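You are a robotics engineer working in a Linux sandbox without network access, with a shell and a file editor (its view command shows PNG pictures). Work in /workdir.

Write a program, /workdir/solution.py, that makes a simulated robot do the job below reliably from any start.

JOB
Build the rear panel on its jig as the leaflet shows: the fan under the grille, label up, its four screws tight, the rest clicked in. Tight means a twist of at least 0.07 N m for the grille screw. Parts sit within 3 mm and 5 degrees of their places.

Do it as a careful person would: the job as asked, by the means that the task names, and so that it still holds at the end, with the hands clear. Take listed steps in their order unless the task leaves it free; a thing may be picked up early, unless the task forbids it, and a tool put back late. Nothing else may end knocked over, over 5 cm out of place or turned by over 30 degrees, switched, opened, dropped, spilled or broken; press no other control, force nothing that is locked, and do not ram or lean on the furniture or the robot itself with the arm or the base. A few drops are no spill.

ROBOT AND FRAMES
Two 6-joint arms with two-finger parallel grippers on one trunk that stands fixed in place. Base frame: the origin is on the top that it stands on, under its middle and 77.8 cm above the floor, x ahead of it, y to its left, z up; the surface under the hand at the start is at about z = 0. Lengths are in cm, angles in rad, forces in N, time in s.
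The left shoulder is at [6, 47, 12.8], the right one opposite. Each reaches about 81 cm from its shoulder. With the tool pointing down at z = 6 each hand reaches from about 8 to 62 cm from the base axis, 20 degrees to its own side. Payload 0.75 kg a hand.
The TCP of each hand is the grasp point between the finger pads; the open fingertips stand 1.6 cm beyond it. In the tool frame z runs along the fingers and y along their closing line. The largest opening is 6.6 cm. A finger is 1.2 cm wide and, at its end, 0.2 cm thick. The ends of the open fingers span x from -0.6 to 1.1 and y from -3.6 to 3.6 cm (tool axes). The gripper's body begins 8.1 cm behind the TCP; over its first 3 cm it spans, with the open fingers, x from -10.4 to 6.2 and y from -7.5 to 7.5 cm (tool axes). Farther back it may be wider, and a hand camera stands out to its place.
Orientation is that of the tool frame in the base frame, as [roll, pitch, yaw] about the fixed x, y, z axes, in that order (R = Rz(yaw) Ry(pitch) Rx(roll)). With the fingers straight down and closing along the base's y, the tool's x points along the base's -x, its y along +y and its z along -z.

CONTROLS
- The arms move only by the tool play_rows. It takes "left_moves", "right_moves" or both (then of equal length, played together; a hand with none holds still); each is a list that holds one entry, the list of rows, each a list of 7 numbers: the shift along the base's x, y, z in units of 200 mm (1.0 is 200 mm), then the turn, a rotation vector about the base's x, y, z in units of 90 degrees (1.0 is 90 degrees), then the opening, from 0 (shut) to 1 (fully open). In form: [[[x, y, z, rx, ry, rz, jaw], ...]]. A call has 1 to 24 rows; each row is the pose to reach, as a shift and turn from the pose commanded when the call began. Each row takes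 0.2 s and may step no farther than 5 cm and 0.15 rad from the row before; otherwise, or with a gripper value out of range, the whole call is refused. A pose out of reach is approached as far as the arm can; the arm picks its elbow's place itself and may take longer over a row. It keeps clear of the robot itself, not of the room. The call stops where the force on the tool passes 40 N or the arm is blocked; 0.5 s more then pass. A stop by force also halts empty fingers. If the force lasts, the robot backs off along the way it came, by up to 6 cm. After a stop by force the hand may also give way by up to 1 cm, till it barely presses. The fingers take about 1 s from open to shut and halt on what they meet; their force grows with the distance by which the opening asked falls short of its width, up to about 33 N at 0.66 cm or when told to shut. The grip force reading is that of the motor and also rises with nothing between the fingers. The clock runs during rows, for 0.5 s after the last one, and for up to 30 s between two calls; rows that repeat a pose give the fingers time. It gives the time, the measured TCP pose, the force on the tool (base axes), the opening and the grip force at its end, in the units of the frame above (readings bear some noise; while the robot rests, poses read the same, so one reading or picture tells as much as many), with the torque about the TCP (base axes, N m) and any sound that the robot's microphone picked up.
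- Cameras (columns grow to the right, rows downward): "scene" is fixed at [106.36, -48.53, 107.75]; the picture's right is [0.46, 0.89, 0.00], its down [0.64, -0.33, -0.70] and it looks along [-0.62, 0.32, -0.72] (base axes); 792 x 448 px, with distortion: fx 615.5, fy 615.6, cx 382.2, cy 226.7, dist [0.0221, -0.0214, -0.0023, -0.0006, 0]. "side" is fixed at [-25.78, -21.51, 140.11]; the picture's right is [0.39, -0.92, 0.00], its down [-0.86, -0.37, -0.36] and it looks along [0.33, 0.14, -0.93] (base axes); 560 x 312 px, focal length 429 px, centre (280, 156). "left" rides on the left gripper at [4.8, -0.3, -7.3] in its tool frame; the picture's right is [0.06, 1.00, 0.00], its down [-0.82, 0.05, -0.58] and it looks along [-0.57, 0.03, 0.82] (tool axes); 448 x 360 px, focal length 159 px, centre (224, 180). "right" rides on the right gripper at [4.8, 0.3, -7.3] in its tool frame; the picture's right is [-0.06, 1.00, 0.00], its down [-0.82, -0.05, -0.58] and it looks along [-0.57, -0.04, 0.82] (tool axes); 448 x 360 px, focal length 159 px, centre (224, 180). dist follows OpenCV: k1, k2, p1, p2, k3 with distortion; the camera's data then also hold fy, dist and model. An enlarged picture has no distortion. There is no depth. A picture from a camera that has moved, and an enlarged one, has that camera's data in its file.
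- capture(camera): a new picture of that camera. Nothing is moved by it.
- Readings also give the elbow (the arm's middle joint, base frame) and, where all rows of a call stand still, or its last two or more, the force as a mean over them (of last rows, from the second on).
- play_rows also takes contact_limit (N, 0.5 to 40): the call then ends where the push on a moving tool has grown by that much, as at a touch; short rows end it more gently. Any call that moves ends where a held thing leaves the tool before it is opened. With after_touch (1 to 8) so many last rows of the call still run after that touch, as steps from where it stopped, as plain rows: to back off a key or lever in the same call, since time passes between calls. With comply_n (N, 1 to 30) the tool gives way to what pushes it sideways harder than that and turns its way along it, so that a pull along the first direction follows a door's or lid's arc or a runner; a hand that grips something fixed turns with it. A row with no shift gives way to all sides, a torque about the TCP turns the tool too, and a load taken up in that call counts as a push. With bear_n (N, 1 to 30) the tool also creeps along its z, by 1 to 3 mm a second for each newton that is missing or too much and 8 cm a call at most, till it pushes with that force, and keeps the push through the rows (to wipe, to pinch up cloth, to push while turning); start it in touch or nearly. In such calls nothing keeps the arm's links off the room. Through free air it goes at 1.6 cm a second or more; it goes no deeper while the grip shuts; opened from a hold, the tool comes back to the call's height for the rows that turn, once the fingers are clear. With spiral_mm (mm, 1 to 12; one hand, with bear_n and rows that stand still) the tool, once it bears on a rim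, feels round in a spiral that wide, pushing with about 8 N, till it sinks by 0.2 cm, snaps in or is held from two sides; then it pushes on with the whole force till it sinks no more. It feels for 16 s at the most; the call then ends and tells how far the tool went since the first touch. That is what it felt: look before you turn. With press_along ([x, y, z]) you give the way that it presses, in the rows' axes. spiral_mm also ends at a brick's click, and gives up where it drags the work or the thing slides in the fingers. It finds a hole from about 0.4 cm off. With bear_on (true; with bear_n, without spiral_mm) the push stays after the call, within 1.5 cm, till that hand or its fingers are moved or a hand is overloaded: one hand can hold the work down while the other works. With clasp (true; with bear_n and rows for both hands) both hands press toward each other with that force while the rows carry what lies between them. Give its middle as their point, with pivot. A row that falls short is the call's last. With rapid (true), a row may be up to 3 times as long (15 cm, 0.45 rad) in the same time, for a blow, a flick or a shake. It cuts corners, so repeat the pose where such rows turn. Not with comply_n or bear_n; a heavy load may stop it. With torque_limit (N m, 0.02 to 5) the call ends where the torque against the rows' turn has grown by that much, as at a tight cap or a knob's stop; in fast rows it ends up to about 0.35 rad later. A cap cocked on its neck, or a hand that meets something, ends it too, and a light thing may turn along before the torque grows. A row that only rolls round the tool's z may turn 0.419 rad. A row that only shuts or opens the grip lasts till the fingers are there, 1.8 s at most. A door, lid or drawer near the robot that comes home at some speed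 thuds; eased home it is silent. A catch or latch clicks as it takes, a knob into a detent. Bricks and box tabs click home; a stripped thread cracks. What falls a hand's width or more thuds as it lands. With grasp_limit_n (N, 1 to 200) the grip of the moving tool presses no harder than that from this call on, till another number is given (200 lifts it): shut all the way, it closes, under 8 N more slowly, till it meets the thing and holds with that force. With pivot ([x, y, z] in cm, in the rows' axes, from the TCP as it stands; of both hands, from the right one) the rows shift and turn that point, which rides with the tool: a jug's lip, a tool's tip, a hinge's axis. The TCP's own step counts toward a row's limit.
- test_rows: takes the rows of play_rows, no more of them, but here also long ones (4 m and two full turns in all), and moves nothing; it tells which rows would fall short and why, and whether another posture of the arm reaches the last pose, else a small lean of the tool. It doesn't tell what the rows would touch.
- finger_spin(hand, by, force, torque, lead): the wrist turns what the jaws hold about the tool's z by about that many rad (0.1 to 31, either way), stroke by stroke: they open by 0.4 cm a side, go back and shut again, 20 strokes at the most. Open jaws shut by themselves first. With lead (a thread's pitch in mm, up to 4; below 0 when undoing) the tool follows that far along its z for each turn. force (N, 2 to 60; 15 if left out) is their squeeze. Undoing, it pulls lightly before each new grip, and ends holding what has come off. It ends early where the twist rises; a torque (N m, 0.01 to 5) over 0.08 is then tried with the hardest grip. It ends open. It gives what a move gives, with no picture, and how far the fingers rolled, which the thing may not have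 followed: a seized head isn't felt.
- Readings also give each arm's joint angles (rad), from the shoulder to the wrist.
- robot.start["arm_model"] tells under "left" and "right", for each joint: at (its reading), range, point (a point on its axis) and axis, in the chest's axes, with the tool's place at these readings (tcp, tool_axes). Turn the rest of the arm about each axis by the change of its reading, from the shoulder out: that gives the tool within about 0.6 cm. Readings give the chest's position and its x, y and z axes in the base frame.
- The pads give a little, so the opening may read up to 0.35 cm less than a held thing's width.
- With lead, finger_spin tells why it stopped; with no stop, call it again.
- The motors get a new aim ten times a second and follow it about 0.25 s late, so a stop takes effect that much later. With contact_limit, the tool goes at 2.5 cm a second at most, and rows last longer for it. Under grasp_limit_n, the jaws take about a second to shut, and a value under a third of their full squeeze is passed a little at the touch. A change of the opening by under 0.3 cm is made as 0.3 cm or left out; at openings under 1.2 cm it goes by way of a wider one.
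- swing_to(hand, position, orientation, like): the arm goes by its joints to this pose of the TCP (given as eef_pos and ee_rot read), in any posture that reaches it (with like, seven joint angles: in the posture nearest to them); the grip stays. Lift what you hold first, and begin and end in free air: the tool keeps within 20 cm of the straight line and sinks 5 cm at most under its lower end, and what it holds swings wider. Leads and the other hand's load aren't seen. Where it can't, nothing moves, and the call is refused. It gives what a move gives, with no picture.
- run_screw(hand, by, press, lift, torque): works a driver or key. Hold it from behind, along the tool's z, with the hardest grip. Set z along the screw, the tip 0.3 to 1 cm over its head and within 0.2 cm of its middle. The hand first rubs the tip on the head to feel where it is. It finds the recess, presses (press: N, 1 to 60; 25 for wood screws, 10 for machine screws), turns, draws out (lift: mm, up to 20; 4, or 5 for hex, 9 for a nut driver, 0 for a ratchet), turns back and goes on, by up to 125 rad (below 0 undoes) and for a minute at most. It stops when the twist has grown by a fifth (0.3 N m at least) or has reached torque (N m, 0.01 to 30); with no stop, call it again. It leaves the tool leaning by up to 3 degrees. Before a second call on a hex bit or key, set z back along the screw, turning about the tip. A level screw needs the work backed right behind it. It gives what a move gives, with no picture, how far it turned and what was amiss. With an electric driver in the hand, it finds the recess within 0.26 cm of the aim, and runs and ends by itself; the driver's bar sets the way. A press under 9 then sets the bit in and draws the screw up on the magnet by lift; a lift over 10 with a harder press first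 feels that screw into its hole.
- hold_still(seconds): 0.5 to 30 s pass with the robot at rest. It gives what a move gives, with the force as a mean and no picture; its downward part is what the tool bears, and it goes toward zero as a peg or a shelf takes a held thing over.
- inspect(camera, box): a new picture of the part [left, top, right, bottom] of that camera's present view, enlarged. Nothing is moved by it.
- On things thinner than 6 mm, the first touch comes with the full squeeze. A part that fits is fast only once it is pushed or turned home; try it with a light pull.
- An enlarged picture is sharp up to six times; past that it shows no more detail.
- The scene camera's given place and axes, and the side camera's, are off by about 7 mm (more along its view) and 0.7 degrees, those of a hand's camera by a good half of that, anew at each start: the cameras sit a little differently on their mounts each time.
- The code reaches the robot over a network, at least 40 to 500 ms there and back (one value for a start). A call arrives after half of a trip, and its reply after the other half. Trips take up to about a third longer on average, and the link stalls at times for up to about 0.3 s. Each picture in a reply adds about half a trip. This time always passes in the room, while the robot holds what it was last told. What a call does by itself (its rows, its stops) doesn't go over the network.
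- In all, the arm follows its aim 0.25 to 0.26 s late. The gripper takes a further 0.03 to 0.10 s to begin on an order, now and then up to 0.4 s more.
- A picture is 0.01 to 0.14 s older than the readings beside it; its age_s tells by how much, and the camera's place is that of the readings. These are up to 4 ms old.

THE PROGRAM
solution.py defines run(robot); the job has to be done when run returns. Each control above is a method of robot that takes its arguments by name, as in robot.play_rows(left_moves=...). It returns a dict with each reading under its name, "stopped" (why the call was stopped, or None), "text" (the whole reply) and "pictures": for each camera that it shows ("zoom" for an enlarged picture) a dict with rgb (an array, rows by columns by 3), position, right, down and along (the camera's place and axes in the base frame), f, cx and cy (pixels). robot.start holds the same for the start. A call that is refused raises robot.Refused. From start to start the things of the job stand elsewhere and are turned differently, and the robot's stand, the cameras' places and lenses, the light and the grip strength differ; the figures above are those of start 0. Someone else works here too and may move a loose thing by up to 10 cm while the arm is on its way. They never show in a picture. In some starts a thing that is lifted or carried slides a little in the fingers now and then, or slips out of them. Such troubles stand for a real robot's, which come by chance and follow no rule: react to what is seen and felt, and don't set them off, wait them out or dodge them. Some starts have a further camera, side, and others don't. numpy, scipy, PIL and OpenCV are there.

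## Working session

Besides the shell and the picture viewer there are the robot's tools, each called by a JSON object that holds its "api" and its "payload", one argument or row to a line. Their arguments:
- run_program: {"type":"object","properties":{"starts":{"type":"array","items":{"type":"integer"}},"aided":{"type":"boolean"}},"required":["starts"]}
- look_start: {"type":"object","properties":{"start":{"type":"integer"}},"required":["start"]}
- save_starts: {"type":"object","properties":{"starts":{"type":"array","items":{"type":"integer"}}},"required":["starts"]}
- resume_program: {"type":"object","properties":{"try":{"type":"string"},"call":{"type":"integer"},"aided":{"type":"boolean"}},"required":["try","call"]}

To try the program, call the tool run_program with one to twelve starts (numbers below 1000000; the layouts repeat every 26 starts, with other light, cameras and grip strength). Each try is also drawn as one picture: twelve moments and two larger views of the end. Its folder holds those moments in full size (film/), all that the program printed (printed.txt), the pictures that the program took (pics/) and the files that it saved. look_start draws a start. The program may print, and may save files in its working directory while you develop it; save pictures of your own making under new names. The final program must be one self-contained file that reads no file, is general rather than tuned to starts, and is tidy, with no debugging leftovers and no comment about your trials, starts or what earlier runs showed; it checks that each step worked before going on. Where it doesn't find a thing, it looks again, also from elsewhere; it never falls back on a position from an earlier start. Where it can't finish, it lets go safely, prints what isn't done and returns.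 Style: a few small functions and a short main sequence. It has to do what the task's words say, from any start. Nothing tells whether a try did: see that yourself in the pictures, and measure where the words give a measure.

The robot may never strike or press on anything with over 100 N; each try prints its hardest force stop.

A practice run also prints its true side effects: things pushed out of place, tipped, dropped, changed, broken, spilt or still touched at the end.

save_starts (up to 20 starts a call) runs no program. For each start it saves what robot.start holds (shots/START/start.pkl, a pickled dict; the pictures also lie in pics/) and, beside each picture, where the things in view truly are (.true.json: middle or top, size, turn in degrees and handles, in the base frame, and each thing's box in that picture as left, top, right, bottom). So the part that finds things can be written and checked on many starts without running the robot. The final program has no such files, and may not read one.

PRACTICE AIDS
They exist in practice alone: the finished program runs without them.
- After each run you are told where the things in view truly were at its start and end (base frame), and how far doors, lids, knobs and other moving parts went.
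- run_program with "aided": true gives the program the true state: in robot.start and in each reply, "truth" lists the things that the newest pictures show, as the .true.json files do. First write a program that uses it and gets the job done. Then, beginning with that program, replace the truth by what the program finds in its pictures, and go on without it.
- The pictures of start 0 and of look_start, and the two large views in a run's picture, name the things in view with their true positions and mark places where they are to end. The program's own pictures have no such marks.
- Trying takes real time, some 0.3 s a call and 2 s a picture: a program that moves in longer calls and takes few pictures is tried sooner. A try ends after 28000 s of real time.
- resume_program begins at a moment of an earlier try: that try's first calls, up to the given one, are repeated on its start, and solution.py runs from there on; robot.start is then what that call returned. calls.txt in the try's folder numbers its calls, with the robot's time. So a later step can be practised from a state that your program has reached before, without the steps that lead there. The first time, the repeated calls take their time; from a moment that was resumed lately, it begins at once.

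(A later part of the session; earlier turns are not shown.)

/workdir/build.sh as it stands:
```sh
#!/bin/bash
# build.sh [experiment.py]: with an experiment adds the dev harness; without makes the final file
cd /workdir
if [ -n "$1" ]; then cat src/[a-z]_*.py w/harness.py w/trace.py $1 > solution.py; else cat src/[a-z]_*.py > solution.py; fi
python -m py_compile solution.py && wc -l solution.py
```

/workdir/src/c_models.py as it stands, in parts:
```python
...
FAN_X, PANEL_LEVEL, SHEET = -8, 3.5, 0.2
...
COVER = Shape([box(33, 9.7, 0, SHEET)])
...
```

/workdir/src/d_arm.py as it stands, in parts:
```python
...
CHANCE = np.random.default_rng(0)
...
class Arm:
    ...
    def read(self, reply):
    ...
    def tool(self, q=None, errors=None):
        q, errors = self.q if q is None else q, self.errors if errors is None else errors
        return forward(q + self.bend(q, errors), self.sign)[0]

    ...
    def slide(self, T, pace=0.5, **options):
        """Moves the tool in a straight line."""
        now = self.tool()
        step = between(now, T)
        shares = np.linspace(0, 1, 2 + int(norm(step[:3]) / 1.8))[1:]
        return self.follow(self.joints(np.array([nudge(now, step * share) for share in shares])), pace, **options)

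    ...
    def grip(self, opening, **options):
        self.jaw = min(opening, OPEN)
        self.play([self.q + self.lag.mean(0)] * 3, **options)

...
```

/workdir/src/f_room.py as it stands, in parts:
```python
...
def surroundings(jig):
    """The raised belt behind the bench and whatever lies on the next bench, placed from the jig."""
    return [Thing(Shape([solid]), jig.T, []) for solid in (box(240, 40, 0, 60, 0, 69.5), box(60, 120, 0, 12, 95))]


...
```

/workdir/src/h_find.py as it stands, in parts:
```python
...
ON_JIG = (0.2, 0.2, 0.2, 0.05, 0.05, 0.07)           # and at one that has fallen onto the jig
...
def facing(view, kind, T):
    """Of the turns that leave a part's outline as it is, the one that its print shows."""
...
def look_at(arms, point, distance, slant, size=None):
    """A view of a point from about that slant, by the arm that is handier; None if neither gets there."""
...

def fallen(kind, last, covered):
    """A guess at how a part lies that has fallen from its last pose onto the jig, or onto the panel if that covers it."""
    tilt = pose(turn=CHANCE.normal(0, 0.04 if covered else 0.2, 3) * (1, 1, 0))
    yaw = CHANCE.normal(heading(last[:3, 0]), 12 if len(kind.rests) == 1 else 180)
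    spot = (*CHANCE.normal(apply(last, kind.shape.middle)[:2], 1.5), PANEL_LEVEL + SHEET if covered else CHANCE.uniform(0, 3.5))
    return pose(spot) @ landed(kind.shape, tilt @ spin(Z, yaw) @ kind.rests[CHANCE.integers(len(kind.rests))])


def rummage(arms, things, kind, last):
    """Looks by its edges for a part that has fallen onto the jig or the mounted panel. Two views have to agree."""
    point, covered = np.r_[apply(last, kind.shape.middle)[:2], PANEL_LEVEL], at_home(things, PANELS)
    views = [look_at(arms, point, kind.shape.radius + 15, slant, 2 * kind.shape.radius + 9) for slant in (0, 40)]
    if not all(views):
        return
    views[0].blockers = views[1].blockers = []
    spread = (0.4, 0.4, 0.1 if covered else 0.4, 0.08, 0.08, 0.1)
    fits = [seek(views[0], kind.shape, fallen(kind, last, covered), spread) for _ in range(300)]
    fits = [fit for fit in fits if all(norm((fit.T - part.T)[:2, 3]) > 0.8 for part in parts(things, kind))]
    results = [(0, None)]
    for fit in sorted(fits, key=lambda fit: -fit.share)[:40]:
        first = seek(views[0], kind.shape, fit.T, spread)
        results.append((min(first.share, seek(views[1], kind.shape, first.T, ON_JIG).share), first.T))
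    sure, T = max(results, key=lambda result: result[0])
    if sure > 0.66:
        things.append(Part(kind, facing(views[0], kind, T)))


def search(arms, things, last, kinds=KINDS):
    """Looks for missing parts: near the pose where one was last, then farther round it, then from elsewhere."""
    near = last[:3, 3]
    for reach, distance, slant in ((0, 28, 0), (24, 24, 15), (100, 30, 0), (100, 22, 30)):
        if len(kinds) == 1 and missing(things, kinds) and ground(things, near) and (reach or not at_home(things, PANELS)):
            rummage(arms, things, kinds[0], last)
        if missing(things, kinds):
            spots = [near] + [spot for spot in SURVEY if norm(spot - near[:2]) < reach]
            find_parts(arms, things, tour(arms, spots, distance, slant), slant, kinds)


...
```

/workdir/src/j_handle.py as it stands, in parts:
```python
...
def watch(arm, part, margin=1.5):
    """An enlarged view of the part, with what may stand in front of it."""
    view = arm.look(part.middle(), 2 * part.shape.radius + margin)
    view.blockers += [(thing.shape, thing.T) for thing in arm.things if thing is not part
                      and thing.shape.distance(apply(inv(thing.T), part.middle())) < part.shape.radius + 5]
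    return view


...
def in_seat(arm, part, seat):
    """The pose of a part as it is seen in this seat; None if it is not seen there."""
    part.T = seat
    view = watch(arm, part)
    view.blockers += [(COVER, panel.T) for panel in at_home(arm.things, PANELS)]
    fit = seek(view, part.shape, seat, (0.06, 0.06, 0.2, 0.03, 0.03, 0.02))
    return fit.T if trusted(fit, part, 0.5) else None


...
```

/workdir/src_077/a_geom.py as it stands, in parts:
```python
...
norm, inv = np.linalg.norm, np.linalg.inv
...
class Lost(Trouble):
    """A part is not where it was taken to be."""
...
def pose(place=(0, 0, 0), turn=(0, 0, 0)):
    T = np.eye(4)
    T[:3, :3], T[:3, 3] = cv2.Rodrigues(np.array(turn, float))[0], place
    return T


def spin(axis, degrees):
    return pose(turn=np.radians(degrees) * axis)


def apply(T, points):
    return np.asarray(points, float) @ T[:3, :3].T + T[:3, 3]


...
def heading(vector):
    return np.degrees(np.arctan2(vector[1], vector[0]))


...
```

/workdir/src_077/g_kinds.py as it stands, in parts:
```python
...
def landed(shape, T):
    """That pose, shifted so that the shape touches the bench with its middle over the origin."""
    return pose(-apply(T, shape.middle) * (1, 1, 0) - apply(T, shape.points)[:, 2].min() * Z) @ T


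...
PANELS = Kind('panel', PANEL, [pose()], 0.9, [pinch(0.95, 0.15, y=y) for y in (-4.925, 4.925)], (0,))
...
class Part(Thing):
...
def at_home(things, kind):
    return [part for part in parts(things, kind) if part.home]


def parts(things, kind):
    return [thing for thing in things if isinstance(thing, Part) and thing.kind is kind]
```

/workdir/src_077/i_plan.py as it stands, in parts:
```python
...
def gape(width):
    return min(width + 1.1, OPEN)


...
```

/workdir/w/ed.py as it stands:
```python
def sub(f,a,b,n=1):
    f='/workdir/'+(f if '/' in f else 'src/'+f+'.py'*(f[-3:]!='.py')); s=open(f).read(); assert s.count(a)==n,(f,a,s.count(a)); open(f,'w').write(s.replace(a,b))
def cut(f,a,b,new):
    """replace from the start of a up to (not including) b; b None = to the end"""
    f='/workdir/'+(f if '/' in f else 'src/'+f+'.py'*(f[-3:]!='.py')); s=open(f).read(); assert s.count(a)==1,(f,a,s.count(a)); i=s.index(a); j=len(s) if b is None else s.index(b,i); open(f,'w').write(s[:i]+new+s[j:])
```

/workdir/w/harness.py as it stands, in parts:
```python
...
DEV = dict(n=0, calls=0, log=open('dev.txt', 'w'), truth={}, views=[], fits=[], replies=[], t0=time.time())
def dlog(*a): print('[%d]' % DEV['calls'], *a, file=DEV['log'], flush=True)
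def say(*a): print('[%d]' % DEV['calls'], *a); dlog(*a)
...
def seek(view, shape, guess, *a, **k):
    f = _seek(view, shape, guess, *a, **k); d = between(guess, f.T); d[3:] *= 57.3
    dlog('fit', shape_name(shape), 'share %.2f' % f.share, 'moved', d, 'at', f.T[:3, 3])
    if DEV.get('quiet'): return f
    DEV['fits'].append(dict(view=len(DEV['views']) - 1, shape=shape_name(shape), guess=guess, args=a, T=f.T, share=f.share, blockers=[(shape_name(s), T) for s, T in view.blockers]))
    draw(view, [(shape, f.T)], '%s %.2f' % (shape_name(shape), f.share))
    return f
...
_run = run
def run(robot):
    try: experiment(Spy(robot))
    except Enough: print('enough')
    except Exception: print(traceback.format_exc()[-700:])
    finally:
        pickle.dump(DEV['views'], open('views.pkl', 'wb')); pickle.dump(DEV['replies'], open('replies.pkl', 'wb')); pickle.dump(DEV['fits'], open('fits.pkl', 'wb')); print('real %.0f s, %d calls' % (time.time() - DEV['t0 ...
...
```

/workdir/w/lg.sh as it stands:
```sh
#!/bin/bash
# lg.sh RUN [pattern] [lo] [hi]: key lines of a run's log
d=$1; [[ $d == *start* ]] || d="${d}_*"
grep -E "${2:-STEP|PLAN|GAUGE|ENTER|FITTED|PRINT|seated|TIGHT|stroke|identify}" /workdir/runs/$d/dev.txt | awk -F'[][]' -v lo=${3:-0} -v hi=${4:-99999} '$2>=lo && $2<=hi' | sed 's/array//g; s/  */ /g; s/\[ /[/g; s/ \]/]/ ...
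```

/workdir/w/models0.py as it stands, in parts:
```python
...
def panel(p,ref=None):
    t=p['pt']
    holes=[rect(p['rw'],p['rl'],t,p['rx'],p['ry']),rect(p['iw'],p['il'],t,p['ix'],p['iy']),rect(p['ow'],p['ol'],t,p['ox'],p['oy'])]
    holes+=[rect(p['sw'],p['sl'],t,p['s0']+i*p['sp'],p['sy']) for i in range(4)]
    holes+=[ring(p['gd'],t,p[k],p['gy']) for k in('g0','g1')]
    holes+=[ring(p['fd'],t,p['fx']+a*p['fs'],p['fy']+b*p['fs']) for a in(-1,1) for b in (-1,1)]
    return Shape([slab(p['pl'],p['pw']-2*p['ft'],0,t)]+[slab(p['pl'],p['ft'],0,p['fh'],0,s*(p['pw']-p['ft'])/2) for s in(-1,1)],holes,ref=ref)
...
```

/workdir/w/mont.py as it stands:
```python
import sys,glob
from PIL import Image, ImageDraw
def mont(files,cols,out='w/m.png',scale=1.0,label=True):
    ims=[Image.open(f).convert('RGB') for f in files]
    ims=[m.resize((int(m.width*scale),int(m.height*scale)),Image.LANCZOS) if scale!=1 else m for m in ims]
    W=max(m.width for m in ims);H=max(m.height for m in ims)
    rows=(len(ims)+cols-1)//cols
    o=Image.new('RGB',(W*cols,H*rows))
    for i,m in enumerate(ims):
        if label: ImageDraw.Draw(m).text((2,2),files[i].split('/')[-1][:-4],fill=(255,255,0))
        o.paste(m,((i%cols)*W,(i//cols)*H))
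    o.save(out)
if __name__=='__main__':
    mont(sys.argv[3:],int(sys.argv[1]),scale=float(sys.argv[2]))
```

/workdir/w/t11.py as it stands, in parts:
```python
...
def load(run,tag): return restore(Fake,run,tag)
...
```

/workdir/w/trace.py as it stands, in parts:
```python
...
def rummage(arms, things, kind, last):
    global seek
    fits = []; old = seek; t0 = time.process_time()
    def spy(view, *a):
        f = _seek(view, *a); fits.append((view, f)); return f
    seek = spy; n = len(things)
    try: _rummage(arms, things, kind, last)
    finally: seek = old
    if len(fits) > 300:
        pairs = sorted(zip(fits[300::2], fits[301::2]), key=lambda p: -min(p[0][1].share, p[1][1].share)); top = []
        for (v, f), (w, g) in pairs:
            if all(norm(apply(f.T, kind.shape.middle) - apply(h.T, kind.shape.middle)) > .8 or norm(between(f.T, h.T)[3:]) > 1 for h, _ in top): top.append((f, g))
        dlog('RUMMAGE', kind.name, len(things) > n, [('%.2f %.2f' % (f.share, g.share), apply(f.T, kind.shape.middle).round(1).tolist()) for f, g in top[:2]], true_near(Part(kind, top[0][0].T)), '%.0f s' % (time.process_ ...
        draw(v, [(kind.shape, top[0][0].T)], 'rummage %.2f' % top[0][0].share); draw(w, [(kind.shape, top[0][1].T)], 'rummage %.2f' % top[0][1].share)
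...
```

```bash
cd /workdir && cat > /tmp/e4.py <<'EOF'
exec(open('/workdir/w/ed.py').read())
cut('h_find', "def fallen(", "def search(", '''def fallen(kind, last, covered):
    """A guess at how a part lies that has fallen from its last pose: on the jig, on the mounted panel or in its hole."""
    T, scatter, level = pose(turn=CHANCE.normal(0, 0.18, 3)) @ last, 1.5, PANEL_LEVEL + SHEET
    if not covered:
        level = CHANCE.uniform(0, 3.5)
    elif CHANCE.random() < 0.4:
        scatter, level = 0.3, level - CHANCE.uniform(0, kind.entry)
    elif len(kind.rests) > 1:
        T = spin(Z, CHANCE.uniform(0, 360)) @ kind.rests[CHANCE.integers(len(kind.rests))]
    else:
        T = spin(Z, CHANCE.normal(heading(last[:3, 0]), 12))
    return pose((*CHANCE.normal(apply(last, kind.shape.middle)[:2], scatter), level)) @ landed(kind.shape, T)


def rummage(arms, things, kind, last):
    """Looks by its edges for a part that has fallen onto the jig or the mounted panel. Two views have to agree."""
    point, covers = np.r_[apply(last, kind.shape.middle)[:2], PANEL_LEVEL], [(COVER, panel.T) for panel in at_home(things, PANELS)]
    views = [look_at(arms, point, kind.shape.radius + 15, slant, 2 * kind.shape.radius + 9) for slant in (0, 40)]
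    if not all(views):
        return
    views[0].blockers = views[1].blockers = covers
    spread, results = (0.4, 0.4, 0.1 if covers else 0.4, 0.08, 0.08, 0.1), [(0, None)]
    fits = [seek(views[0], kind.shape, fallen(kind, last, covers), spread) for _ in range(400)]
    fits = [fit for fit in fits if all(norm((fit.T - part.T)[:2, 3]) > 0.8 for part in parts(things, kind))]
    for fit in sorted(fits, key=lambda fit: -fit.share)[:60]:
        first = seek(views[0], kind.shape, fit.T, spread)
        results.append((min(first.share, seek(views[1], kind.shape, first.T, ON_JIG).share), first.T))
    sure, T = max(results, key=lambda result: result[0])
    if sure > 0.66:
        things.append(Part(kind, facing(views[0], kind, T)))


''')
sub('j_handle', "    view.blockers += [(COVER, panel.T) for panel in at_home(arm.things, PANELS)]\n    fit = seek(view, part.shape, seat,", "    fit = seek(watch(arm, part), part.shape, seat,")
sub('j_handle', "    part.T = seat\n    view = watch(arm, part)\n", "    part.T = seat\n")
sub('j_handle', "< part.shape.radius + 5]\n", "< part.shape.radius + 5]\n    view.blockers += [(COVER, panel.T) for panel in at_home(arm.things, PANELS)]\n")
sub('w/trace.py', "len(fits) > 300", "len(fits) > 400"); sub('w/trace.py', "fits[300::2], fits[301::2]", "fits[400::2], fits[401::2]")
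EOF
python /tmp/e4.py; cat > exp/drop.py <<'EOF'
SLIP = {}
_hold_at = hold_at
def hold_at(arm, T, tolerance):
    name = arm.load.kind.name
    if T[2, 3] > 2 and name in SLIP and SLIP[name]:
        d = np.array(SLIP[name].pop(0)) * DEV['scale']; arm.slide(pose(d) @ arm.tool(), learn=False); part = arm.load; arm.load = None; arm.grip(gape(arm.pinch)); arm.grip(0)
        say('DROPPED', name); raise Lost(part)
    _hold_at(arm, T, tolerance)
def experiment(robot):
    SLIP.update({'fan': [(1.5, -2, 1)], 'panel': [(2, 1.5, 0)], 'screw': [(0, -3, 0)], 'rocker': [(-1.5, -2, 0)], 'inlet': [(2, -1.5, 0)], 'port blank': [(1.5, 1, 0)], 'grommet': [(-1.8, -.3, 0)], 'slot blank': [(.5, 1, 0)]})
    k = int(robot.start['left_eef_pos'][0] * 100) % 2; DEV['scale'] = 1 if int(robot.start['right_eef_pos'][0] * 100) % 3 == 0 else .08; say('set', k, DEV['scale'])
    for name in ('fan', 'panel', 'screw') if k else ('rocker', 'inlet', 'port blank', 'grommet', 'slot blank'): SLIP.pop(name)
    if not k: DEV['until'] = 'tighten'
    DEV['limit'] = 14; _run(robot)
_print2 = print
def print(*a, **k):
    if k.get('file') is None and 'not where' in str(a[0]): dlog('PRINT', *a); DEV['troubles'] = DEV.get('troubles', 0) + 1
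    else: _print2(*a, **k)
EOF
./build.sh exp/drop.py
```

```text
1888 solution.py
```

{"api": "run_program", "payload": {
  "starts": [52,53,54,55,56,57,58,59],
  "aided": true
}}

```text
start 52: the program ran to its end; ended at 3057 s after 1583 calls; force stops 0; side effects: none; picture: runs/078_start52/film.png
truly, at the start (base frame, cm): exhaust fan middle [15.1, -4.4, 1.3], turned -85.0 degrees; rear panel middle [40.4, 1.8, 0.8], turned -90.0 degrees; grille screw middle [32.8, -8.6, 0.7], turned 41.0 degrees; grille screw middle [26.7, -5.8, 1.4], turned -34.0 degrees; grille screw middle [36.3, -19.0, 0.4], turned 0.0 degrees; grille screw middle [8.8, -14.6, 0.4], turned -157.0 degrees; power inlet middle [33.5, 45.3, 1.3], turned 176.0 degrees; snap-in rocker middle [25.5, 34.8, 0.8], turned -49.0 degrees; port blank middle [33.0, 25.5, 0.9], turned -155.0 degrees; grommet middle [22.8, -46.9, 0.7], turned 113.0 degrees; grommet middle [14.6, -30.0, 0.7], turned 161.0 degrees; slot blank middle [49.0, 23.5, 0.9], turned -67.0 degrees; slot blank middle [40.6, 37.5, 0.9], turned 177.0 degrees; slot blank middle [21.9, 27.4, 0.9], turned -115.0 degrees; slot blank middle [17.6, 15.4, 0.9], turned -177.0 degrees; cross screwdriver middle [34.5, -28.6, 10.1], turned -90.0 degrees
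truly, at the end (base frame, cm): exhaust fan middle [25.8, 6.0, 2.3], turned -90.0 degrees; rear panel middle [25.8, -2.0, 4.3], turned -90.0 degrees; grille screw middle [28.3, 8.5, 3.4], turned -165.0 degrees; grille screw middle [28.3, 3.5, 3.4], turned 170.0 degrees; grille screw middle [23.3, 8.5, 3.4], turned -156.0 degrees; power inlet middle [22.4, 12.2, 4.8], turned -90.0 degrees; snap-in rocker middle [27.9, 12.0, 3.4], turned -90.0 degrees; port blank middle [33.0, 25.5, 0.9], turned -155.0 degrees; grommet middle [22.8, -46.9, 0.7], turned 113.0 degrees; grommet middle [14.6, -30.0, 0.7], turned 161.0 degrees; slot blank middle [49.0, 23.5, 0.9], turned -67.0 degrees; slot blank middle [40.6, 37.5, 0.9], turned 177.0 degrees; slot blank middle [21.9, 27.4, 0.9], turned -115.0 degrees; slot blank middle [17.6, 15.4, 0.9], turned -177.0 degrees; electric cross screwdriver middle [34.4, -37.3, 15.9], turned -90.0 degrees; way bar (green end pushed in: it drives in; red: o middle [33.9, -37.3, 10.8], slid to 0.5 (shut -0.5, open 0.5)
truly, parts that move: exhaust fan rotor turns from 0 (shut) to 360 (open) degrees: 0 at the start, -1.6 to 0.2 on the way, -1.5 at the end; way bar (green end pushed in: it drives in; red: o slides from -5 (shut) to 5 (open) mm: 5 at the start, 5 to 5 on the way, 5 at the end
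[0] set 1 0.08
[993] DROPPED rocker
[1069] DROPPED inlet
[1583] Not done: fit inlet 1, fit port blank 1, fit grommet 1, fit grommet 2, fit slot blank 1, fit slot blank 2, fit slot blank 3, fit slot blank 4
[1583] real 1726 s, 1583 calls

start 53: the program ran to its end; ended at 3073 s after 1529 calls; force stops 0; side effects: none; picture: runs/078_start53/film.png
truly, at the start (base frame, cm): exhaust fan middle [8.3, 15.4, 1.3], turned -27.0 degrees; rear panel middle [42.3, 10.1, 0.8], turned -86.0 degrees; grille screw middle [11.7, -6.6, 0.4], turned -133.0 degrees; grille screw middle [15.2, -9.6, 0.4], turned -131.0 degrees; grille screw middle [4.7, -21.3, 0.4], turned -16.0 degrees; grille screw middle [31.7, 5.1, 1.4], turned -175.0 degrees; power inlet middle [29.9, 48.1, 1.3], turned -120.0 degrees; snap-in rocker middle [6.3, 32.8, 0.8], turned 10.0 degrees; port blank middle [45.8, 38.3, 0.9], turned -70.0 degrees; grommet middle [12.2, -15.3, 0.7], turned 167.0 degrees; grommet middle [25.5, -29.4, 0.7], turned 157.0 degrees; slot blank middle [37.4, 34.0, 0.9], turned -176.0 degrees; slot blank middle [21.8, 52.3, 0.9], turned 44.0 degrees; slot blank middle [43.6, 56.5, 0.9], turned 78.0 degrees; slot blank middle [17.7, 31.5, 0.9], turned 57.0 degrees; electric cross screwdriver middle [34.4, -27.3, 15.9], turned -90.0 degrees
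truly, at the end (base frame, cm): exhaust fan middle [25.8, 16.0, 2.3], turned -90.0 degrees; rear panel middle [25.8, 8.0, 4.3], turned -90.0 degrees; grille screw middle [23.3, 13.5, 3.4], turned -138.0 degrees; power inlet middle [23.8, 22.0, 3.1], turned -90.0 degrees; snap-in rocker middle [27.9, 22.0, 3.4], turned -90.0 degrees; port blank middle [23.7, 5.8, 4.0], turned -90.0 degrees; grommet middle [28.2, 8.0, 3.7], turned 53.0 degrees; grommet middle [28.2, 3.6, 3.7], turned 177.0 degrees; slot blank middle [25.8, -2.9, 4.0], turned -90.0 degrees; slot blank middle [25.8, -5.0, 4.0], turned -90.0 degrees; slot blank middle [25.8, -7.0, 4.0], turned -90.0 degrees; slot blank middle [25.8, -0.9, 4.0], turned -90.0 degrees; electric cross screwdriver middle [34.4, -27.3, 15.9], turned -90.0 degrees; way bar (green end pushed in: it drives in; red: o middle [33.9, -27.3, 10.8], slid to 0.5 (shut -0.5, open 0.5); cross screwdriver middle [34.5, -18.6, 10.1], turned -90.0 degrees; divider middle [24.0, -76.5, 4.4], turned -90.0 degrees
truly, parts that move: exhaust fan rotor turns from 0 (shut) to 360 (open) degrees: 0 at the start, 0 to 2.9 on the way, 2 at the end; way bar (green end pushed in: it drives in; red: o slides from -5 (shut) to 5 (open) mm: 5 at the start, 5 to 5 on the way, 5 at the end; electric cross screwdriver shaft turns from 0 (shut) to 360 (open) degrees: 0 at the start, 0 to 0 on the way, 0 at the end
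[0] set 1 1
[949] DROPPED rocker
[1048] fit rocker 1: the rocker does not go in
[1117] DROPPED inlet
[1181] DROPPED port blank
[1256] DROPPED grommet
[1366] DROPPED slot blank
[1529] The rear panel is built.
[1529] real 1745 s, 1529 calls

start 54: the program ran to its end; ended at 3006 s after 1562 calls; force stops 0; side effects: none; picture: runs/078_start54/film.png
truly, at the start (base frame, cm): exhaust fan middle [10.2, -1.2, 1.3], turned -179.0 degrees; rear panel middle [41.4, -1.6, 0.8], turned -87.0 degrees; grille screw middle [28.4, -8.6, 1.4], turned 108.0 degrees; grille screw middle [0.2, -12.2, 0.4], turned 9.0 degrees; grille screw middle [16.2, -6.5, 0.4], turned 153.0 degrees; grille screw middle [26.9, -4.4, 1.4], turned -161.0 degrees; power inlet middle [10.0, 11.9, 1.3], turned 58.0 degrees; snap-in rocker middle [24.8, 33.8, 0.8], turned 32.0 degrees; port blank middle [53.3, 27.6, 0.9], turned 126.0 degrees; grommet middle [15.5, -12.5, 0.7], turned -99.0 degrees; grommet middle [13.9, -29.7, 0.7], turned 71.0 degrees; slot blank middle [31.3, 27.4, 0.9], turned -28.0 degrees; slot blank middle [39.0, 25.4, 0.9], turned -149.0 degrees; slot blank middle [14.8, 18.6, 0.9], turned 4.0 degrees; slot blank middle [20.5, 26.6, 0.9], turned 14.0 degrees; cross screwdriver middle [34.5, -28.6, 10.1], turned -90.0 degrees
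truly, at the end (base frame, cm): exhaust fan middle [25.8, 6.0, 2.3], turned -90.0 degrees; rear panel middle [25.8, -2.0, 4.3], turned -90.0 degrees; grille screw middle [28.3, 8.5, 3.4], turned 46.0 degrees; grille screw middle [28.3, 3.5, 3.4], turned 90.0 degrees; power inlet middle [22.8, 12.5, 4.8], turned -82.0 degrees; snap-in rocker middle [27.9, 12.0, 3.4], turned -90.0 degrees; port blank middle [53.3, 27.6, 0.9], turned 126.0 degrees; grommet middle [15.5, -12.5, 0.7], turned -99.0 degrees; grommet middle [13.9, -29.7, 0.7], turned 71.0 degrees; slot blank middle [31.3, 27.4, 0.9], turned -28.0 degrees; slot blank middle [39.0, 25.4, 0.9], turned -149.0 degrees; slot blank middle [14.8, 18.6, 0.9], turned 4.0 degrees; slot blank middle [20.5, 26.6, 0.9], turned 14.0 degrees; electric cross screwdriver middle [34.4, -37.3, 15.9], turned -90.0 degrees; way bar (green end pushed in: it drives in; red: o middle [33.9, -37.3, 10.8], slid to 0.5 (shut -0.5, open 0.5); cross screwdriver middle [34.5, -28.6, 10.1], turned -90.0 degrees
truly, parts that move: exhaust fan rotor turns from 0 (shut) to 360 (open) degrees: 0 at the start, -1.2 to 0.5 on the way, -1 at the end; way bar (green end pushed in: it drives in; red: o slides from -5 (shut) to 5 (open) mm: 5 at the start, 5 to 5 on the way, 5 at the end
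[0] set 1 0.08
[1020] DROPPED rocker
[1106] DROPPED inlet
[1562] Not done: fit inlet 1, fit port blank 1, fit grommet 1, fit grommet 2, fit slot blank 1, fit slot blank 2, fit slot blank 3, fit slot blank 4
[1562] real 1751 s, 1562 calls

start 55: the program ran to its end; ended at 2859 s after 1591 calls; force stops 0; side effects: none; picture: runs/078_start55/film.png
truly, at the start (base frame, cm): exhaust fan middle [22.2, 39.6, 1.3], turned 93.0 degrees; rear panel middle [41.8, 6.5, 0.8], turned 97.0 degrees; grille screw middle [13.2, 7.9, 0.4], turned -125.0 degrees; grille screw middle [25.7, -15.0, 0.4], turned -159.0 degrees; grille screw middle [0.0, -17.8, 0.4], turned -108.0 degrees; grille screw middle [28.2, -6.0, 1.4], turned -106.0 degrees; power inlet middle [32.0, 48.8, 1.3], turned 50.0 degrees; snap-in rocker middle [20.8, 31.4, 0.8], turned -99.0 degrees; port blank middle [25.6, 58.1, 0.9], turned -132.0 degrees; grommet middle [4.3, -6.8, 0.7], turned 54.0 degrees; grommet middle [12.5, -25.4, 0.7], turned -145.0 degrees; slot blank middle [46.6, 33.4, 0.9], turned -95.0 degrees; slot blank middle [35.6, 30.1, 0.9], turned -179.0 degrees; slot blank middle [13.8, 17.3, 0.9], turned 131.0 degrees; slot blank middle [54.9, 39.2, 0.9], turned 83.0 degrees; electric cross screwdriver middle [34.4, -27.3, 15.9], turned -90.0 degrees
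truly, at the end (base frame, cm): exhaust fan middle [25.8, 16.0, 2.3], turned -90.0 degrees; rear panel middle [25.8, 8.0, 4.3], turned -90.0 degrees; grille screw middle [23.3, 13.5, 3.4], turned -159.0 degrees; power inlet middle [23.8, 22.0, 3.1], turned -90.0 degrees; snap-in rocker middle [27.9, 22.0, 3.4], turned -91.0 degrees; port blank middle [23.7, 5.8, 4.0], turned 90.0 degrees; grommet middle [28.2, 8.0, 3.7], turned -90.0 degrees; grommet middle [28.2, 3.6, 3.7], turned -56.0 degrees; slot blank middle [25.8, -4.9, 4.0], turned 90.0 degrees; slot blank middle [25.8, -2.9, 4.0], turned -90.0 degrees; slot blank middle [25.8, -0.9, 4.0], turned -90.0 degrees; slot blank middle [25.8, -7.0, 4.0], turned 90.0 degrees; electric cross screwdriver middle [34.4, -27.3, 15.9], turned -90.0 degrees; way bar (green end pushed in: it drives in; red: o middle [33.9, -27.3, 10.8], slid to 0.5 (shut -0.5, open 0.5); electric cross screwdriver shaft middle [34.5, -27.3, 5.5], turned to 0.0 degrees (shut 0.0, open 360.0); cross screwdriver middle [34.5, -18.6, 10.1], turned -90.0 degrees
truly, parts that move: exhaust fan rotor turns from 0 (shut) to 360 (open) degrees: 0 at the start, -1.3 to 0.2 on the way, -0.3 at the end; way bar (green end pushed in: it drives in; red: o slides from -5 (shut) to 5 (open) mm: 5 at the start, 5 to 5 on the way, 5 at the end; electric cross screwdriver shaft turns from 0 (shut) to 360 (open) degrees: 0 at the start, 0 to 0 on the way, 0 at the end
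[0] set 1 0.08
[1054] DROPPED rocker
[1134] DROPPED inlet
[1205] DROPPED port blank
[1288] DROPPED grommet
[1413] DROPPED slot blank
[1591] The rear panel is built.
[1591] real 1604 s, 1591 calls

start 56: the program ran to its end; ended at 865 s after 415 calls; force stops 0; side effects: none; picture: runs/078_start56/film.png
truly, at the start (base frame, cm): exhaust fan middle [5.7, 30.4, 1.3], turned 145.0 degrees; rear panel middle [41.2, 3.8, 0.8], turned -86.0 degrees; grille screw middle [27.6, 5.2, 1.4], turned -136.0 degrees; grille screw middle [23.3, -2.0, 1.4], turned -174.0 degrees; grille screw middle [25.8, 1.2, 1.4], turned -179.0 degrees; power inlet middle [13.7, 19.8, 1.3], turned 90.0 degrees; snap-in rocker middle [39.5, 28.3, 0.8], turned 61.0 degrees; port blank middle [21.9, 33.5, 0.9], turned 6.0 degrees; grommet middle [14.2, -18.1, 0.7], turned -18.0 degrees; grommet middle [12.8, -28.6, 0.7], turned 8.0 degrees; slot blank middle [38.3, 43.0, 0.9], turned -77.0 degrees; slot blank middle [50.4, 27.8, 0.9], turned 177.0 degrees; slot blank middle [6.5, 10.7, 0.9], turned 15.0 degrees; slot blank middle [33.5, 26.1, 0.9], turned 151.0 degrees; cross screwdriver middle [34.5, -28.6, 10.1], turned -90.0 degrees; rear panel leaflet middle [61.9, -1.5, 13.3], turned -95.0 degrees
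truly, at the end (base frame, cm): exhaust fan middle [25.8, 6.0, 2.3], turned -90.0 degrees; rear panel middle [25.8, -2.0, 4.3], turned -90.0 degrees; grille screw middle [44.6, 25.5, 0.4], turned -79.0 degrees; grille screw middle [10.0, -22.0, 0.4], turned 62.0 degrees; grille screw middle [23.0, 5.4, 4.4], turned -176.0 degrees; grille screw middle [16.6, -37.9, 0.4], turned -152.0 degrees; power inlet middle [13.7, 19.8, 1.3], turned 90.0 degrees; snap-in rocker middle [39.5, 28.3, 0.8], turned 61.0 degrees; port blank middle [21.9, 33.5, 0.9], turned 6.0 degrees; grommet middle [14.2, -18.1, 0.7], turned -18.0 degrees; grommet middle [12.8, -28.6, 0.7], turned 8.0 degrees; slot blank middle [38.3, 43.0, 0.9], turned -77.0 degrees; slot blank middle [50.4, 27.8, 0.9], turned 177.0 degrees; slot blank middle [6.5, 10.7, 0.9], turned 15.0 degrees; slot blank middle [33.5, 26.1, 0.9], turned 151.0 degrees; exhaust fan rotor middle [25.8, 6.0, 2.2], turned to 9.8 degrees (shut 0.0, open 360.0)
truly, parts that move: way bar (green end pushed in: it drives in; red: o slides from -5 (shut) to 5 (open) mm: 5 at the start, 5 to 5 on the way, 5 at the end; exhaust fan rotor turns from 0 (shut) to 360 (open) degrees: 0 at the start, -4.1 to 9.8 on the way, 9.8 at the end; electric cross screwdriver shaft turns from 0 (shut) to 360 (open) degrees: 0 at the start, 0 to 0 on the way, 0 at the end
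[0] set 0 1
[260] DROPPED fan
[334] DROPPED panel
[380] DROPPED screw
[415] clear the jig: the screw cannot be reached
[415] clear the jig: the screw cannot be reached
[415] clear the jig: the screw cannot be reached
[415] clear the jig: the screw cannot be reached
[415] clear the jig: the screw cannot be reached
[415] clear the jig: the screw cannot be reached
[415] clear the jig: the screw cannot be reached
[415] clear the jig: the screw cannot be reached
[415] clear the jig: the screw cannot be reached
[415] enough
[415] real 701 s, 415 calls

start 57: the program ran to its end; ended at 1333 s after 554 calls; force stops 0; side effects: none; picture: runs/078_start57/film.png
truly, at the start (base frame, cm): exhaust fan middle [29.8, 38.7, 1.3], turned -150.0 degrees; rear panel middle [39.8, 2.8, 0.8], turned -93.0 degrees; grille screw middle [14.8, -22.4, 0.4], turned 128.0 degrees; grille screw middle [12.2, -4.1, 0.4], turned 27.0 degrees; grille screw middle [2.3, -18.2, 0.4], turned 84.0 degrees; grille screw middle [25.7, -18.8, 0.4], turned -121.0 degrees; power inlet middle [11.5, 19.2, 1.3], turned -43.0 degrees; snap-in rocker middle [37.5, 40.1, 0.8], turned 69.0 degrees; port blank middle [40.1, 27.3, 0.9], turned -101.0 degrees; grommet middle [26.9, -34.0, 0.7], turned -10.0 degrees; grommet middle [4.3, -13.1, 0.7], turned -69.0 degrees; slot blank middle [22.2, 29.3, 0.9], turned -39.0 degrees; slot blank middle [32.6, 26.1, 0.9], turned -10.0 degrees; slot blank middle [10.1, 4.2, 0.9], turned 99.0 degrees; slot blank middle [47.1, 35.9, 0.9], turned -14.0 degrees; cross screwdriver middle [34.5, -23.6, 10.1], turned -90.0 degrees
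truly, at the end (base frame, cm): exhaust fan middle [25.8, 11.0, 2.3], turned -90.0 degrees; rear panel middle [25.8, 3.0, 4.3], turned -90.0 degrees; grille screw middle [14.8, -22.4, 0.4], turned 128.0 degrees; grille screw middle [10.1, -18.2, 0.4], turned 47.0 degrees; grille screw middle [2.3, -18.2, 0.4], turned 84.0 degrees; grille screw middle [22.7, 11.3, 4.0], turned -88.0 degrees; power inlet middle [11.5, 19.2, 1.3], turned -43.0 degrees; snap-in rocker middle [37.5, 40.1, 0.8], turned 69.0 degrees; port blank middle [40.1, 27.3, 0.9], turned -101.0 degrees; grommet middle [26.9, -34.0, 0.7], turned -10.0 degrees; grommet middle [4.3, -13.1, 0.7], turned -69.0 degrees; slot blank middle [22.2, 29.3, 0.9], turned -39.0 degrees; slot blank middle [32.6, 26.1, 0.9], turned -10.0 degrees; slot blank middle [10.1, 4.2, 0.9], turned 99.0 degrees; slot blank middle [47.1, 35.9, 0.9], turned -14.0 degrees; exhaust fan rotor middle [25.8, 11.0, 2.2], turned to -4.7 degrees (shut 0.0, open 360.0)
truly, parts that move: exhaust fan rotor turns from 0 (shut) to 360 (open) degrees: 0 at the start, -4.7 to 0 on the way, -4.7 at the end; way bar (green end pushed in: it drives in; red: o slides from -5 (shut) to 5 (open) mm: 5 at the start, 5 to 5 on the way, 5 at the end
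[0] set 0 1
[166] DROPPED fan
[225] DROPPED panel
[312] DROPPED screw
[554] enough
[554] real 1024 s, 554 calls

start 58: the program ran to its end; ended at 3125 s after 1438 calls; force stops 0; side effects: none; picture: runs/078_start58/film.png
truly, at the start (base frame, cm): exhaust fan middle [4.9, 19.2, 1.3], turned -162.0 degrees; rear panel middle [40.2, 0.1, 0.8], turned -87.0 degrees; grille screw middle [4.7, -14.5, 0.4], turned 111.0 degrees; grille screw middle [17.8, -37.0, 0.4], turned 123.0 degrees; grille screw middle [14.1, -30.9, 0.4], turned -140.0 degrees; grille screw middle [6.6, -9.5, 0.4], turned -66.0 degrees; power inlet middle [12.8, 1.0, 1.3], turned 135.0 degrees; snap-in rocker middle [28.7, 30.1, 0.8], turned 176.0 degrees; port blank middle [17.9, 37.4, 0.9], turned 165.0 degrees; grommet middle [9.4, -24.9, 0.7], turned -124.0 degrees; grommet middle [11.7, -14.0, 0.7], turned -7.0 degrees; slot blank middle [9.7, 10.2, 0.9], turned 55.0 degrees; slot blank middle [22.8, 26.5, 0.9], turned 29.0 degrees; slot blank middle [40.0, 24.7, 0.9], turned 139.0 degrees; slot blank middle [13.0, 27.7, 0.9], turned -29.0 degrees; cross screwdriver middle [34.5, -28.6, 10.1], turned -90.0 degrees
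truly, at the end (base frame, cm): exhaust fan middle [25.8, 6.0, 2.3], turned -90.0 degrees; rear panel middle [25.8, -2.0, 4.3], turned -90.0 degrees; grille screw middle [28.3, 3.5, 3.4], turned 168.0 degrees; grille screw middle [23.3, 3.5, 3.4], turned -108.0 degrees; grille screw middle [28.3, 8.5, 3.4], turned 98.0 degrees; grille screw middle [23.3, 8.5, 3.4], turned -121.0 degrees; power inlet middle [22.5, 11.8, 4.8], turned -91.0 degrees; snap-in rocker middle [27.9, 12.0, 3.4], turned -90.0 degrees; port blank middle [17.9, 37.4, 0.9], turned 165.0 degrees; grommet middle [9.4, -24.9, 0.7], turned -124.0 degrees; grommet middle [11.7, -14.0, 0.7], turned -7.0 degrees; slot blank middle [9.7, 10.2, 0.9], turned 55.0 degrees; slot blank middle [22.8, 26.5, 0.9], turned 29.0 degrees; slot blank middle [40.0, 24.7, 0.9], turned 139.0 degrees; slot blank middle [13.0, 27.7, 0.9], turned -29.0 degrees; exhaust fan rotor middle [25.8, 6.0, 2.2], turned to -0.7 degrees (shut 0.0, open 360.0)
truly, parts that move: exhaust fan rotor turns from 0 (shut) to 360 (open) degrees: 0 at the start, -1.9 to 0.2 on the way, -0.7 at the end; way bar (green end pushed in: it drives in; red: o slides from -5 (shut) to 5 (open) mm: 5 at the start, 5 to 5 on the way, 5 at the end; electric cross screwdriver shaft turns from 0 (shut) to 360 (open) degrees: 0 at the start, 0 to 0 on the way, 0 at the end
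[0] set 1 0.08
[1018] DROPPED rocker
[1088] DROPPED inlet
[1438] enough
[1438] real 1880 s, 1438 calls

start 59: the program ran to its end; ended at 1126 s after 554 calls; force stops 0; side effects: none; picture: runs/078_start59/film.png
truly, at the start (base frame, cm): exhaust fan middle [20.7, 55.1, 1.3], turned -133.0 degrees; rear panel middle [42.9, 9.8, 0.8], turned -88.0 degrees; grille screw middle [15.3, -14.0, 0.4], turned -124.0 degrees; grille screw middle [14.7, -3.8, 0.4], turned -139.0 degrees; grille screw middle [27.1, 15.3, 1.4], turned 121.0 degrees; grille screw middle [9.9, -17.3, 0.4], turned 66.0 degrees; power inlet middle [31.0, 47.0, 1.3], turned 43.0 degrees; snap-in rocker middle [22.8, 47.7, 0.8], turned 55.0 degrees; port blank middle [29.0, 35.9, 0.9], turned 40.0 degrees; grommet middle [44.8, -16.2, 0.7], turned -168.0 degrees; grommet middle [42.4, -11.0, 0.7], turned 121.0 degrees; slot blank middle [5.0, 21.8, 0.9], turned 78.0 degrees; slot blank middle [9.4, 13.1, 0.9], turned -109.0 degrees; slot blank middle [14.1, 34.8, 0.9], turned -112.0 degrees; slot blank middle [39.0, 40.1, 0.9], turned 169.0 degrees; electric cross screwdriver middle [34.4, -27.3, 15.9], turned -90.0 degrees
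truly, at the end (base frame, cm): exhaust fan middle [25.8, 16.0, 2.3], turned -90.0 degrees; rear panel middle [25.8, 8.0, 4.3], turned -90.0 degrees; grille screw middle [28.3, 18.5, 3.8], turned -163.0 degrees; grille screw middle [28.3, 13.5, 3.8], turned -154.0 degrees; grille screw middle [23.3, 18.5, 3.8], turned 86.0 degrees; grille screw middle [23.3, 13.5, 3.8], turned -85.0 degrees; power inlet middle [31.0, 47.0, 1.3], turned 43.0 degrees; snap-in rocker middle [22.8, 47.7, 0.8], turned 55.0 degrees; port blank middle [29.0, 35.9, 0.9], turned 40.0 degrees; grommet middle [44.8, -16.2, 0.7], turned -168.0 degrees; grommet middle [42.4, -11.0, 0.7], turned 121.0 degrees; slot blank middle [5.0, 21.8, 0.9], turned 78.0 degrees; slot blank middle [9.4, 13.1, 0.9], turned -109.0 degrees; slot blank middle [14.1, 34.8, 0.9], turned -112.0 degrees; slot blank middle [39.0, 40.1, 0.9], turned 169.0 degrees; exhaust fan rotor middle [25.8, 16.0, 2.2], turned to -0.7 degrees (shut 0.0, open 360.0)
truly, parts that move: exhaust fan rotor turns from 0 (shut) to 360 (open) degrees: 0 at the start, -0.9 to 0 on the way, -0.7 at the end; electric cross screwdriver shaft turns from 0 (shut) to 360 (open) degrees: 0 at the start, 0 to 0 on the way, 0 at the end
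[0] set 0 0.08
[183] DROPPED fan
[248] DROPPED panel
[307] DROPPED screw
[554] enough
[554] real 734 s, 554 calls
```

```bash
cd /workdir && for a in "52 1069 1400" "54 1106 1300" "58 1088 1300" "56 380 415" "57 312 470"; do set -- $a; echo == $1; W=175 w/lg.sh 078_start$1 "PLAN|PRINT|RUMMAGE" $2 $3 | head -9; done; python - <<'EOF'
import glob,re,subprocess
from PIL import Image
fs=[]
for s,lo in ((52,1069),(54,1106),(58,1088),(56,380),(57,312)):
    fs+=[f for f in sorted(glob.glob('/workdir/runs/078_start%d/dbg/*rummage*'%s)) if int(f.split('/')[-1][:4])>lo][:2]
subprocess.run(['python','w/mont.py','4','0.75']+fs)
EOF
```

```text
== 52
[1069] PRINT fit inlet 1: the inlet is not where it was
[1076] RUMMAGE inlet False [('0.62 0.64', [25.7, 7.0, 4.9]), ('0.60 0.51', [27.4, 7.0, 4.9])] ([22.4, 12.2, 4.8], -90.0, 82) 21 s
[1108] RUMMAGE inlet False [('0.55 0.52', [25.9, 6.8, 5.0]), ('0.43 0.48', [22.9, 12.9, 4.7])] ([22.4, 12.2, 4.8], -90.0, 82) 20 s
[1174] RUMMAGE inlet False [('0.47 0.48', [29.0, 12.7, 4.9]), ('0.43 0.43', [22.9, 12.3, 3.9])] ([22.4, 12.2, 4.8], -90.0, 82) 22 s
[1254] RUMMAGE inlet False [('0.57 0.55', [25.7, 7.0, 5.0]), ('0.49 0.47', [22.8, 12.7, 5.1])] ([22.4, 12.2, 4.8], -90.0, 82) 22 s
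[1278] RUMMAGE inlet False [('0.58 0.55', [25.6, 7.0, 5.1]), ('0.43 0.45', [22.7, 12.1, 4.5])] ([22.4, 12.2, 4.8], -90.0, 82) 22 s
[1337] RUMMAGE inlet False [('0.54 0.54', [25.6, 6.7, 4.9]), ('0.47 0.56', [25.2, 7.9, 5.0])] ([22.4, 12.2, 4.8], -90.0, 82) 23 s
[1398] RUMMAGE inlet False [('0.57 0.68', [25.6, 7.0, 4.9]), ('0.65 0.55', [25.6, 6.0, 5.1])] ([22.4, 12.2, 4.8], -90.0, 82) 24 s
== 54
[1106] PRINT fit inlet 1: the inlet is not where it was
[1113] RUMMAGE inlet False [('0.56 0.56', [22.9, 12.5, 3.9]), ('0.52 0.52', [23.1, 12.5, 4.9])] ([22.8, 12.5, 4.8], -82.0, 82) 20 s
[1134] RUMMAGE inlet False [('0.62 0.57', [25.5, 6.7, 4.9]), ('0.53 0.46', [22.7, 12.6, 4.0])] ([22.8, 12.5, 4.8], -82.0, 82) 22 s
[1183] RUMMAGE inlet False [('0.67 0.56', [25.6, 6.9, 5.0]), ('0.45 0.51', [23.8, 12.5, 5.3])] ([22.8, 12.5, 4.8], -82.0, 82) 21 s
[1247] RUMMAGE inlet False [('0.66 0.68', [25.6, 6.7, 5.0]), ('0.61 0.51', [19.9, 13.0, 4.9])] ([22.8, 12.5, 4.8], -82.0, 82) 21 s
[1280] RUMMAGE inlet False [('0.48 0.45', [22.9, 12.3, 5.1]), ('0.50 0.44', [22.9, 12.3, 3.7])] ([22.8, 12.5, 4.8], -82.0, 82) 22 s
== 58
[1088] PRINT fit inlet 1: the inlet is not where it was
[1095] RUMMAGE inlet False [('0.47 0.45', [22.6, 11.7, 4.1]), ('0.47 0.44', [22.1, 11.8, 5.1])] ([22.5, 11.8, 4.8], -91.0, 82) 21 s
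[1125] RUMMAGE inlet False [('0.61 0.64', [25.0, 6.4, 4.9]), ('0.48 0.48', [22.6, 11.7, 4.2])] ([22.5, 11.8, 4.8], -91.0, 82) 22 s
[1181] RUMMAGE inlet False [('0.66 0.67', [25.1, 6.2, 5.0]), ('0.58 0.54', [25.5, 7.2, 4.9])] ([22.5, 11.8, 4.8], -91.0, 82) 22 s
[1255] RUMMAGE inlet False [('0.62 0.61', [25.7, 7.2, 4.9]), ('0.78 0.51', [25.4, 6.2, 5.0])] ([22.5, 11.8, 4.8], -91.0, 82) 23 s
[1292] RUMMAGE inlet True [('0.69 0.67', [26.4, 6.6, 5.0]), ('0.50 0.50', [22.6, 11.7, 5.4])] ([22.5, 11.8, 4.8], -91.0, 82) 24 s
[1292] PLAN inlet left from [26.4 6.6 5.] to [32. 28. 0.] z 1.00 final False lean 4 0 w 2.4 0.1 s
[1295] PRINT clear the jig: the inlet is not where it was
== 56
[380] PRINT fit screw 1: the screw is not where it was
[391] RUMMAGE screw True [('0.89 0.90', [26.1, 6.0, 4.0]), ('0.88 0.89', [22.8, 5.6, 4.4])] ([23.0, 5.4, 4.4], -176.0, 0) 16 s
[391] PLAN screw left from [26.1 6. 4.] to [38. 16.7 0.2] z 0.26 final False lean 1 9 w 0.85 3.0 s
[402] PRINT clear the jig: the screw is not where it was
[415] RUMMAGE screw True [('0.95 1.00', [25.5, 6.4, 3.5]), ('0.90 1.00', [26.0, 5.4, 3.5])] ([23.0, 5.4, 4.4], -176.0, 0) 15 s
[415] PLAN none screw [25.48 6.42 3.54]
[415] PRINT clear the jig: the screw cannot be reached
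[415] PLAN none screw [25.48 6.42 3.54]
[415] PRINT clear the jig: the screw cannot be reached
== 57
[312] PRINT fit screw 1: the screw is not where it was
[323] RUMMAGE screw True [('0.82 0.82', [25.6, 11.0, 4.4]), ('0.79 0.79', [24.0, 10.7, 4.0])] ([22.7, 11.3, 4.0], -88.0, 75) 16 s
[323] PLAN screw left from [25.6 11. 4.4] to [38.3 0.6 0.8] z -0.34 final False lean 41 28 w 0.4 16.9 s
[333] PRINT clear the jig: the screw is not where it was
[347] RUMMAGE screw True [('0.90 0.93', [25.8, 11.1, 3.9]), ('0.91 0.86', [25.9, 11.6, 3.9])] ([22.7, 11.3, 4.0], -88.0, 75) 15 s
[347] PLAN screw left from [25.8 11.1 3.9] to [38.6 16.3 0.8] z -0.34 final False lean 13 52 w 0.4 12.7 s
[358] PRINT clear the jig: the screw is not where it was
[374] RUMMAGE screw True [('0.91 0.91', [25.8, 10.7, 3.9]), ('0.82 0.82', [25.3, 10.8, 4.1])] ([22.7, 11.3, 4.0], -88.0, 75) 15 s
[374] PLAN screw left from [25.8 10.7 3.9] to [38.3 16.6 0.8] z -0.34 final False lean 11 40 w 0.4 12.4 s
```

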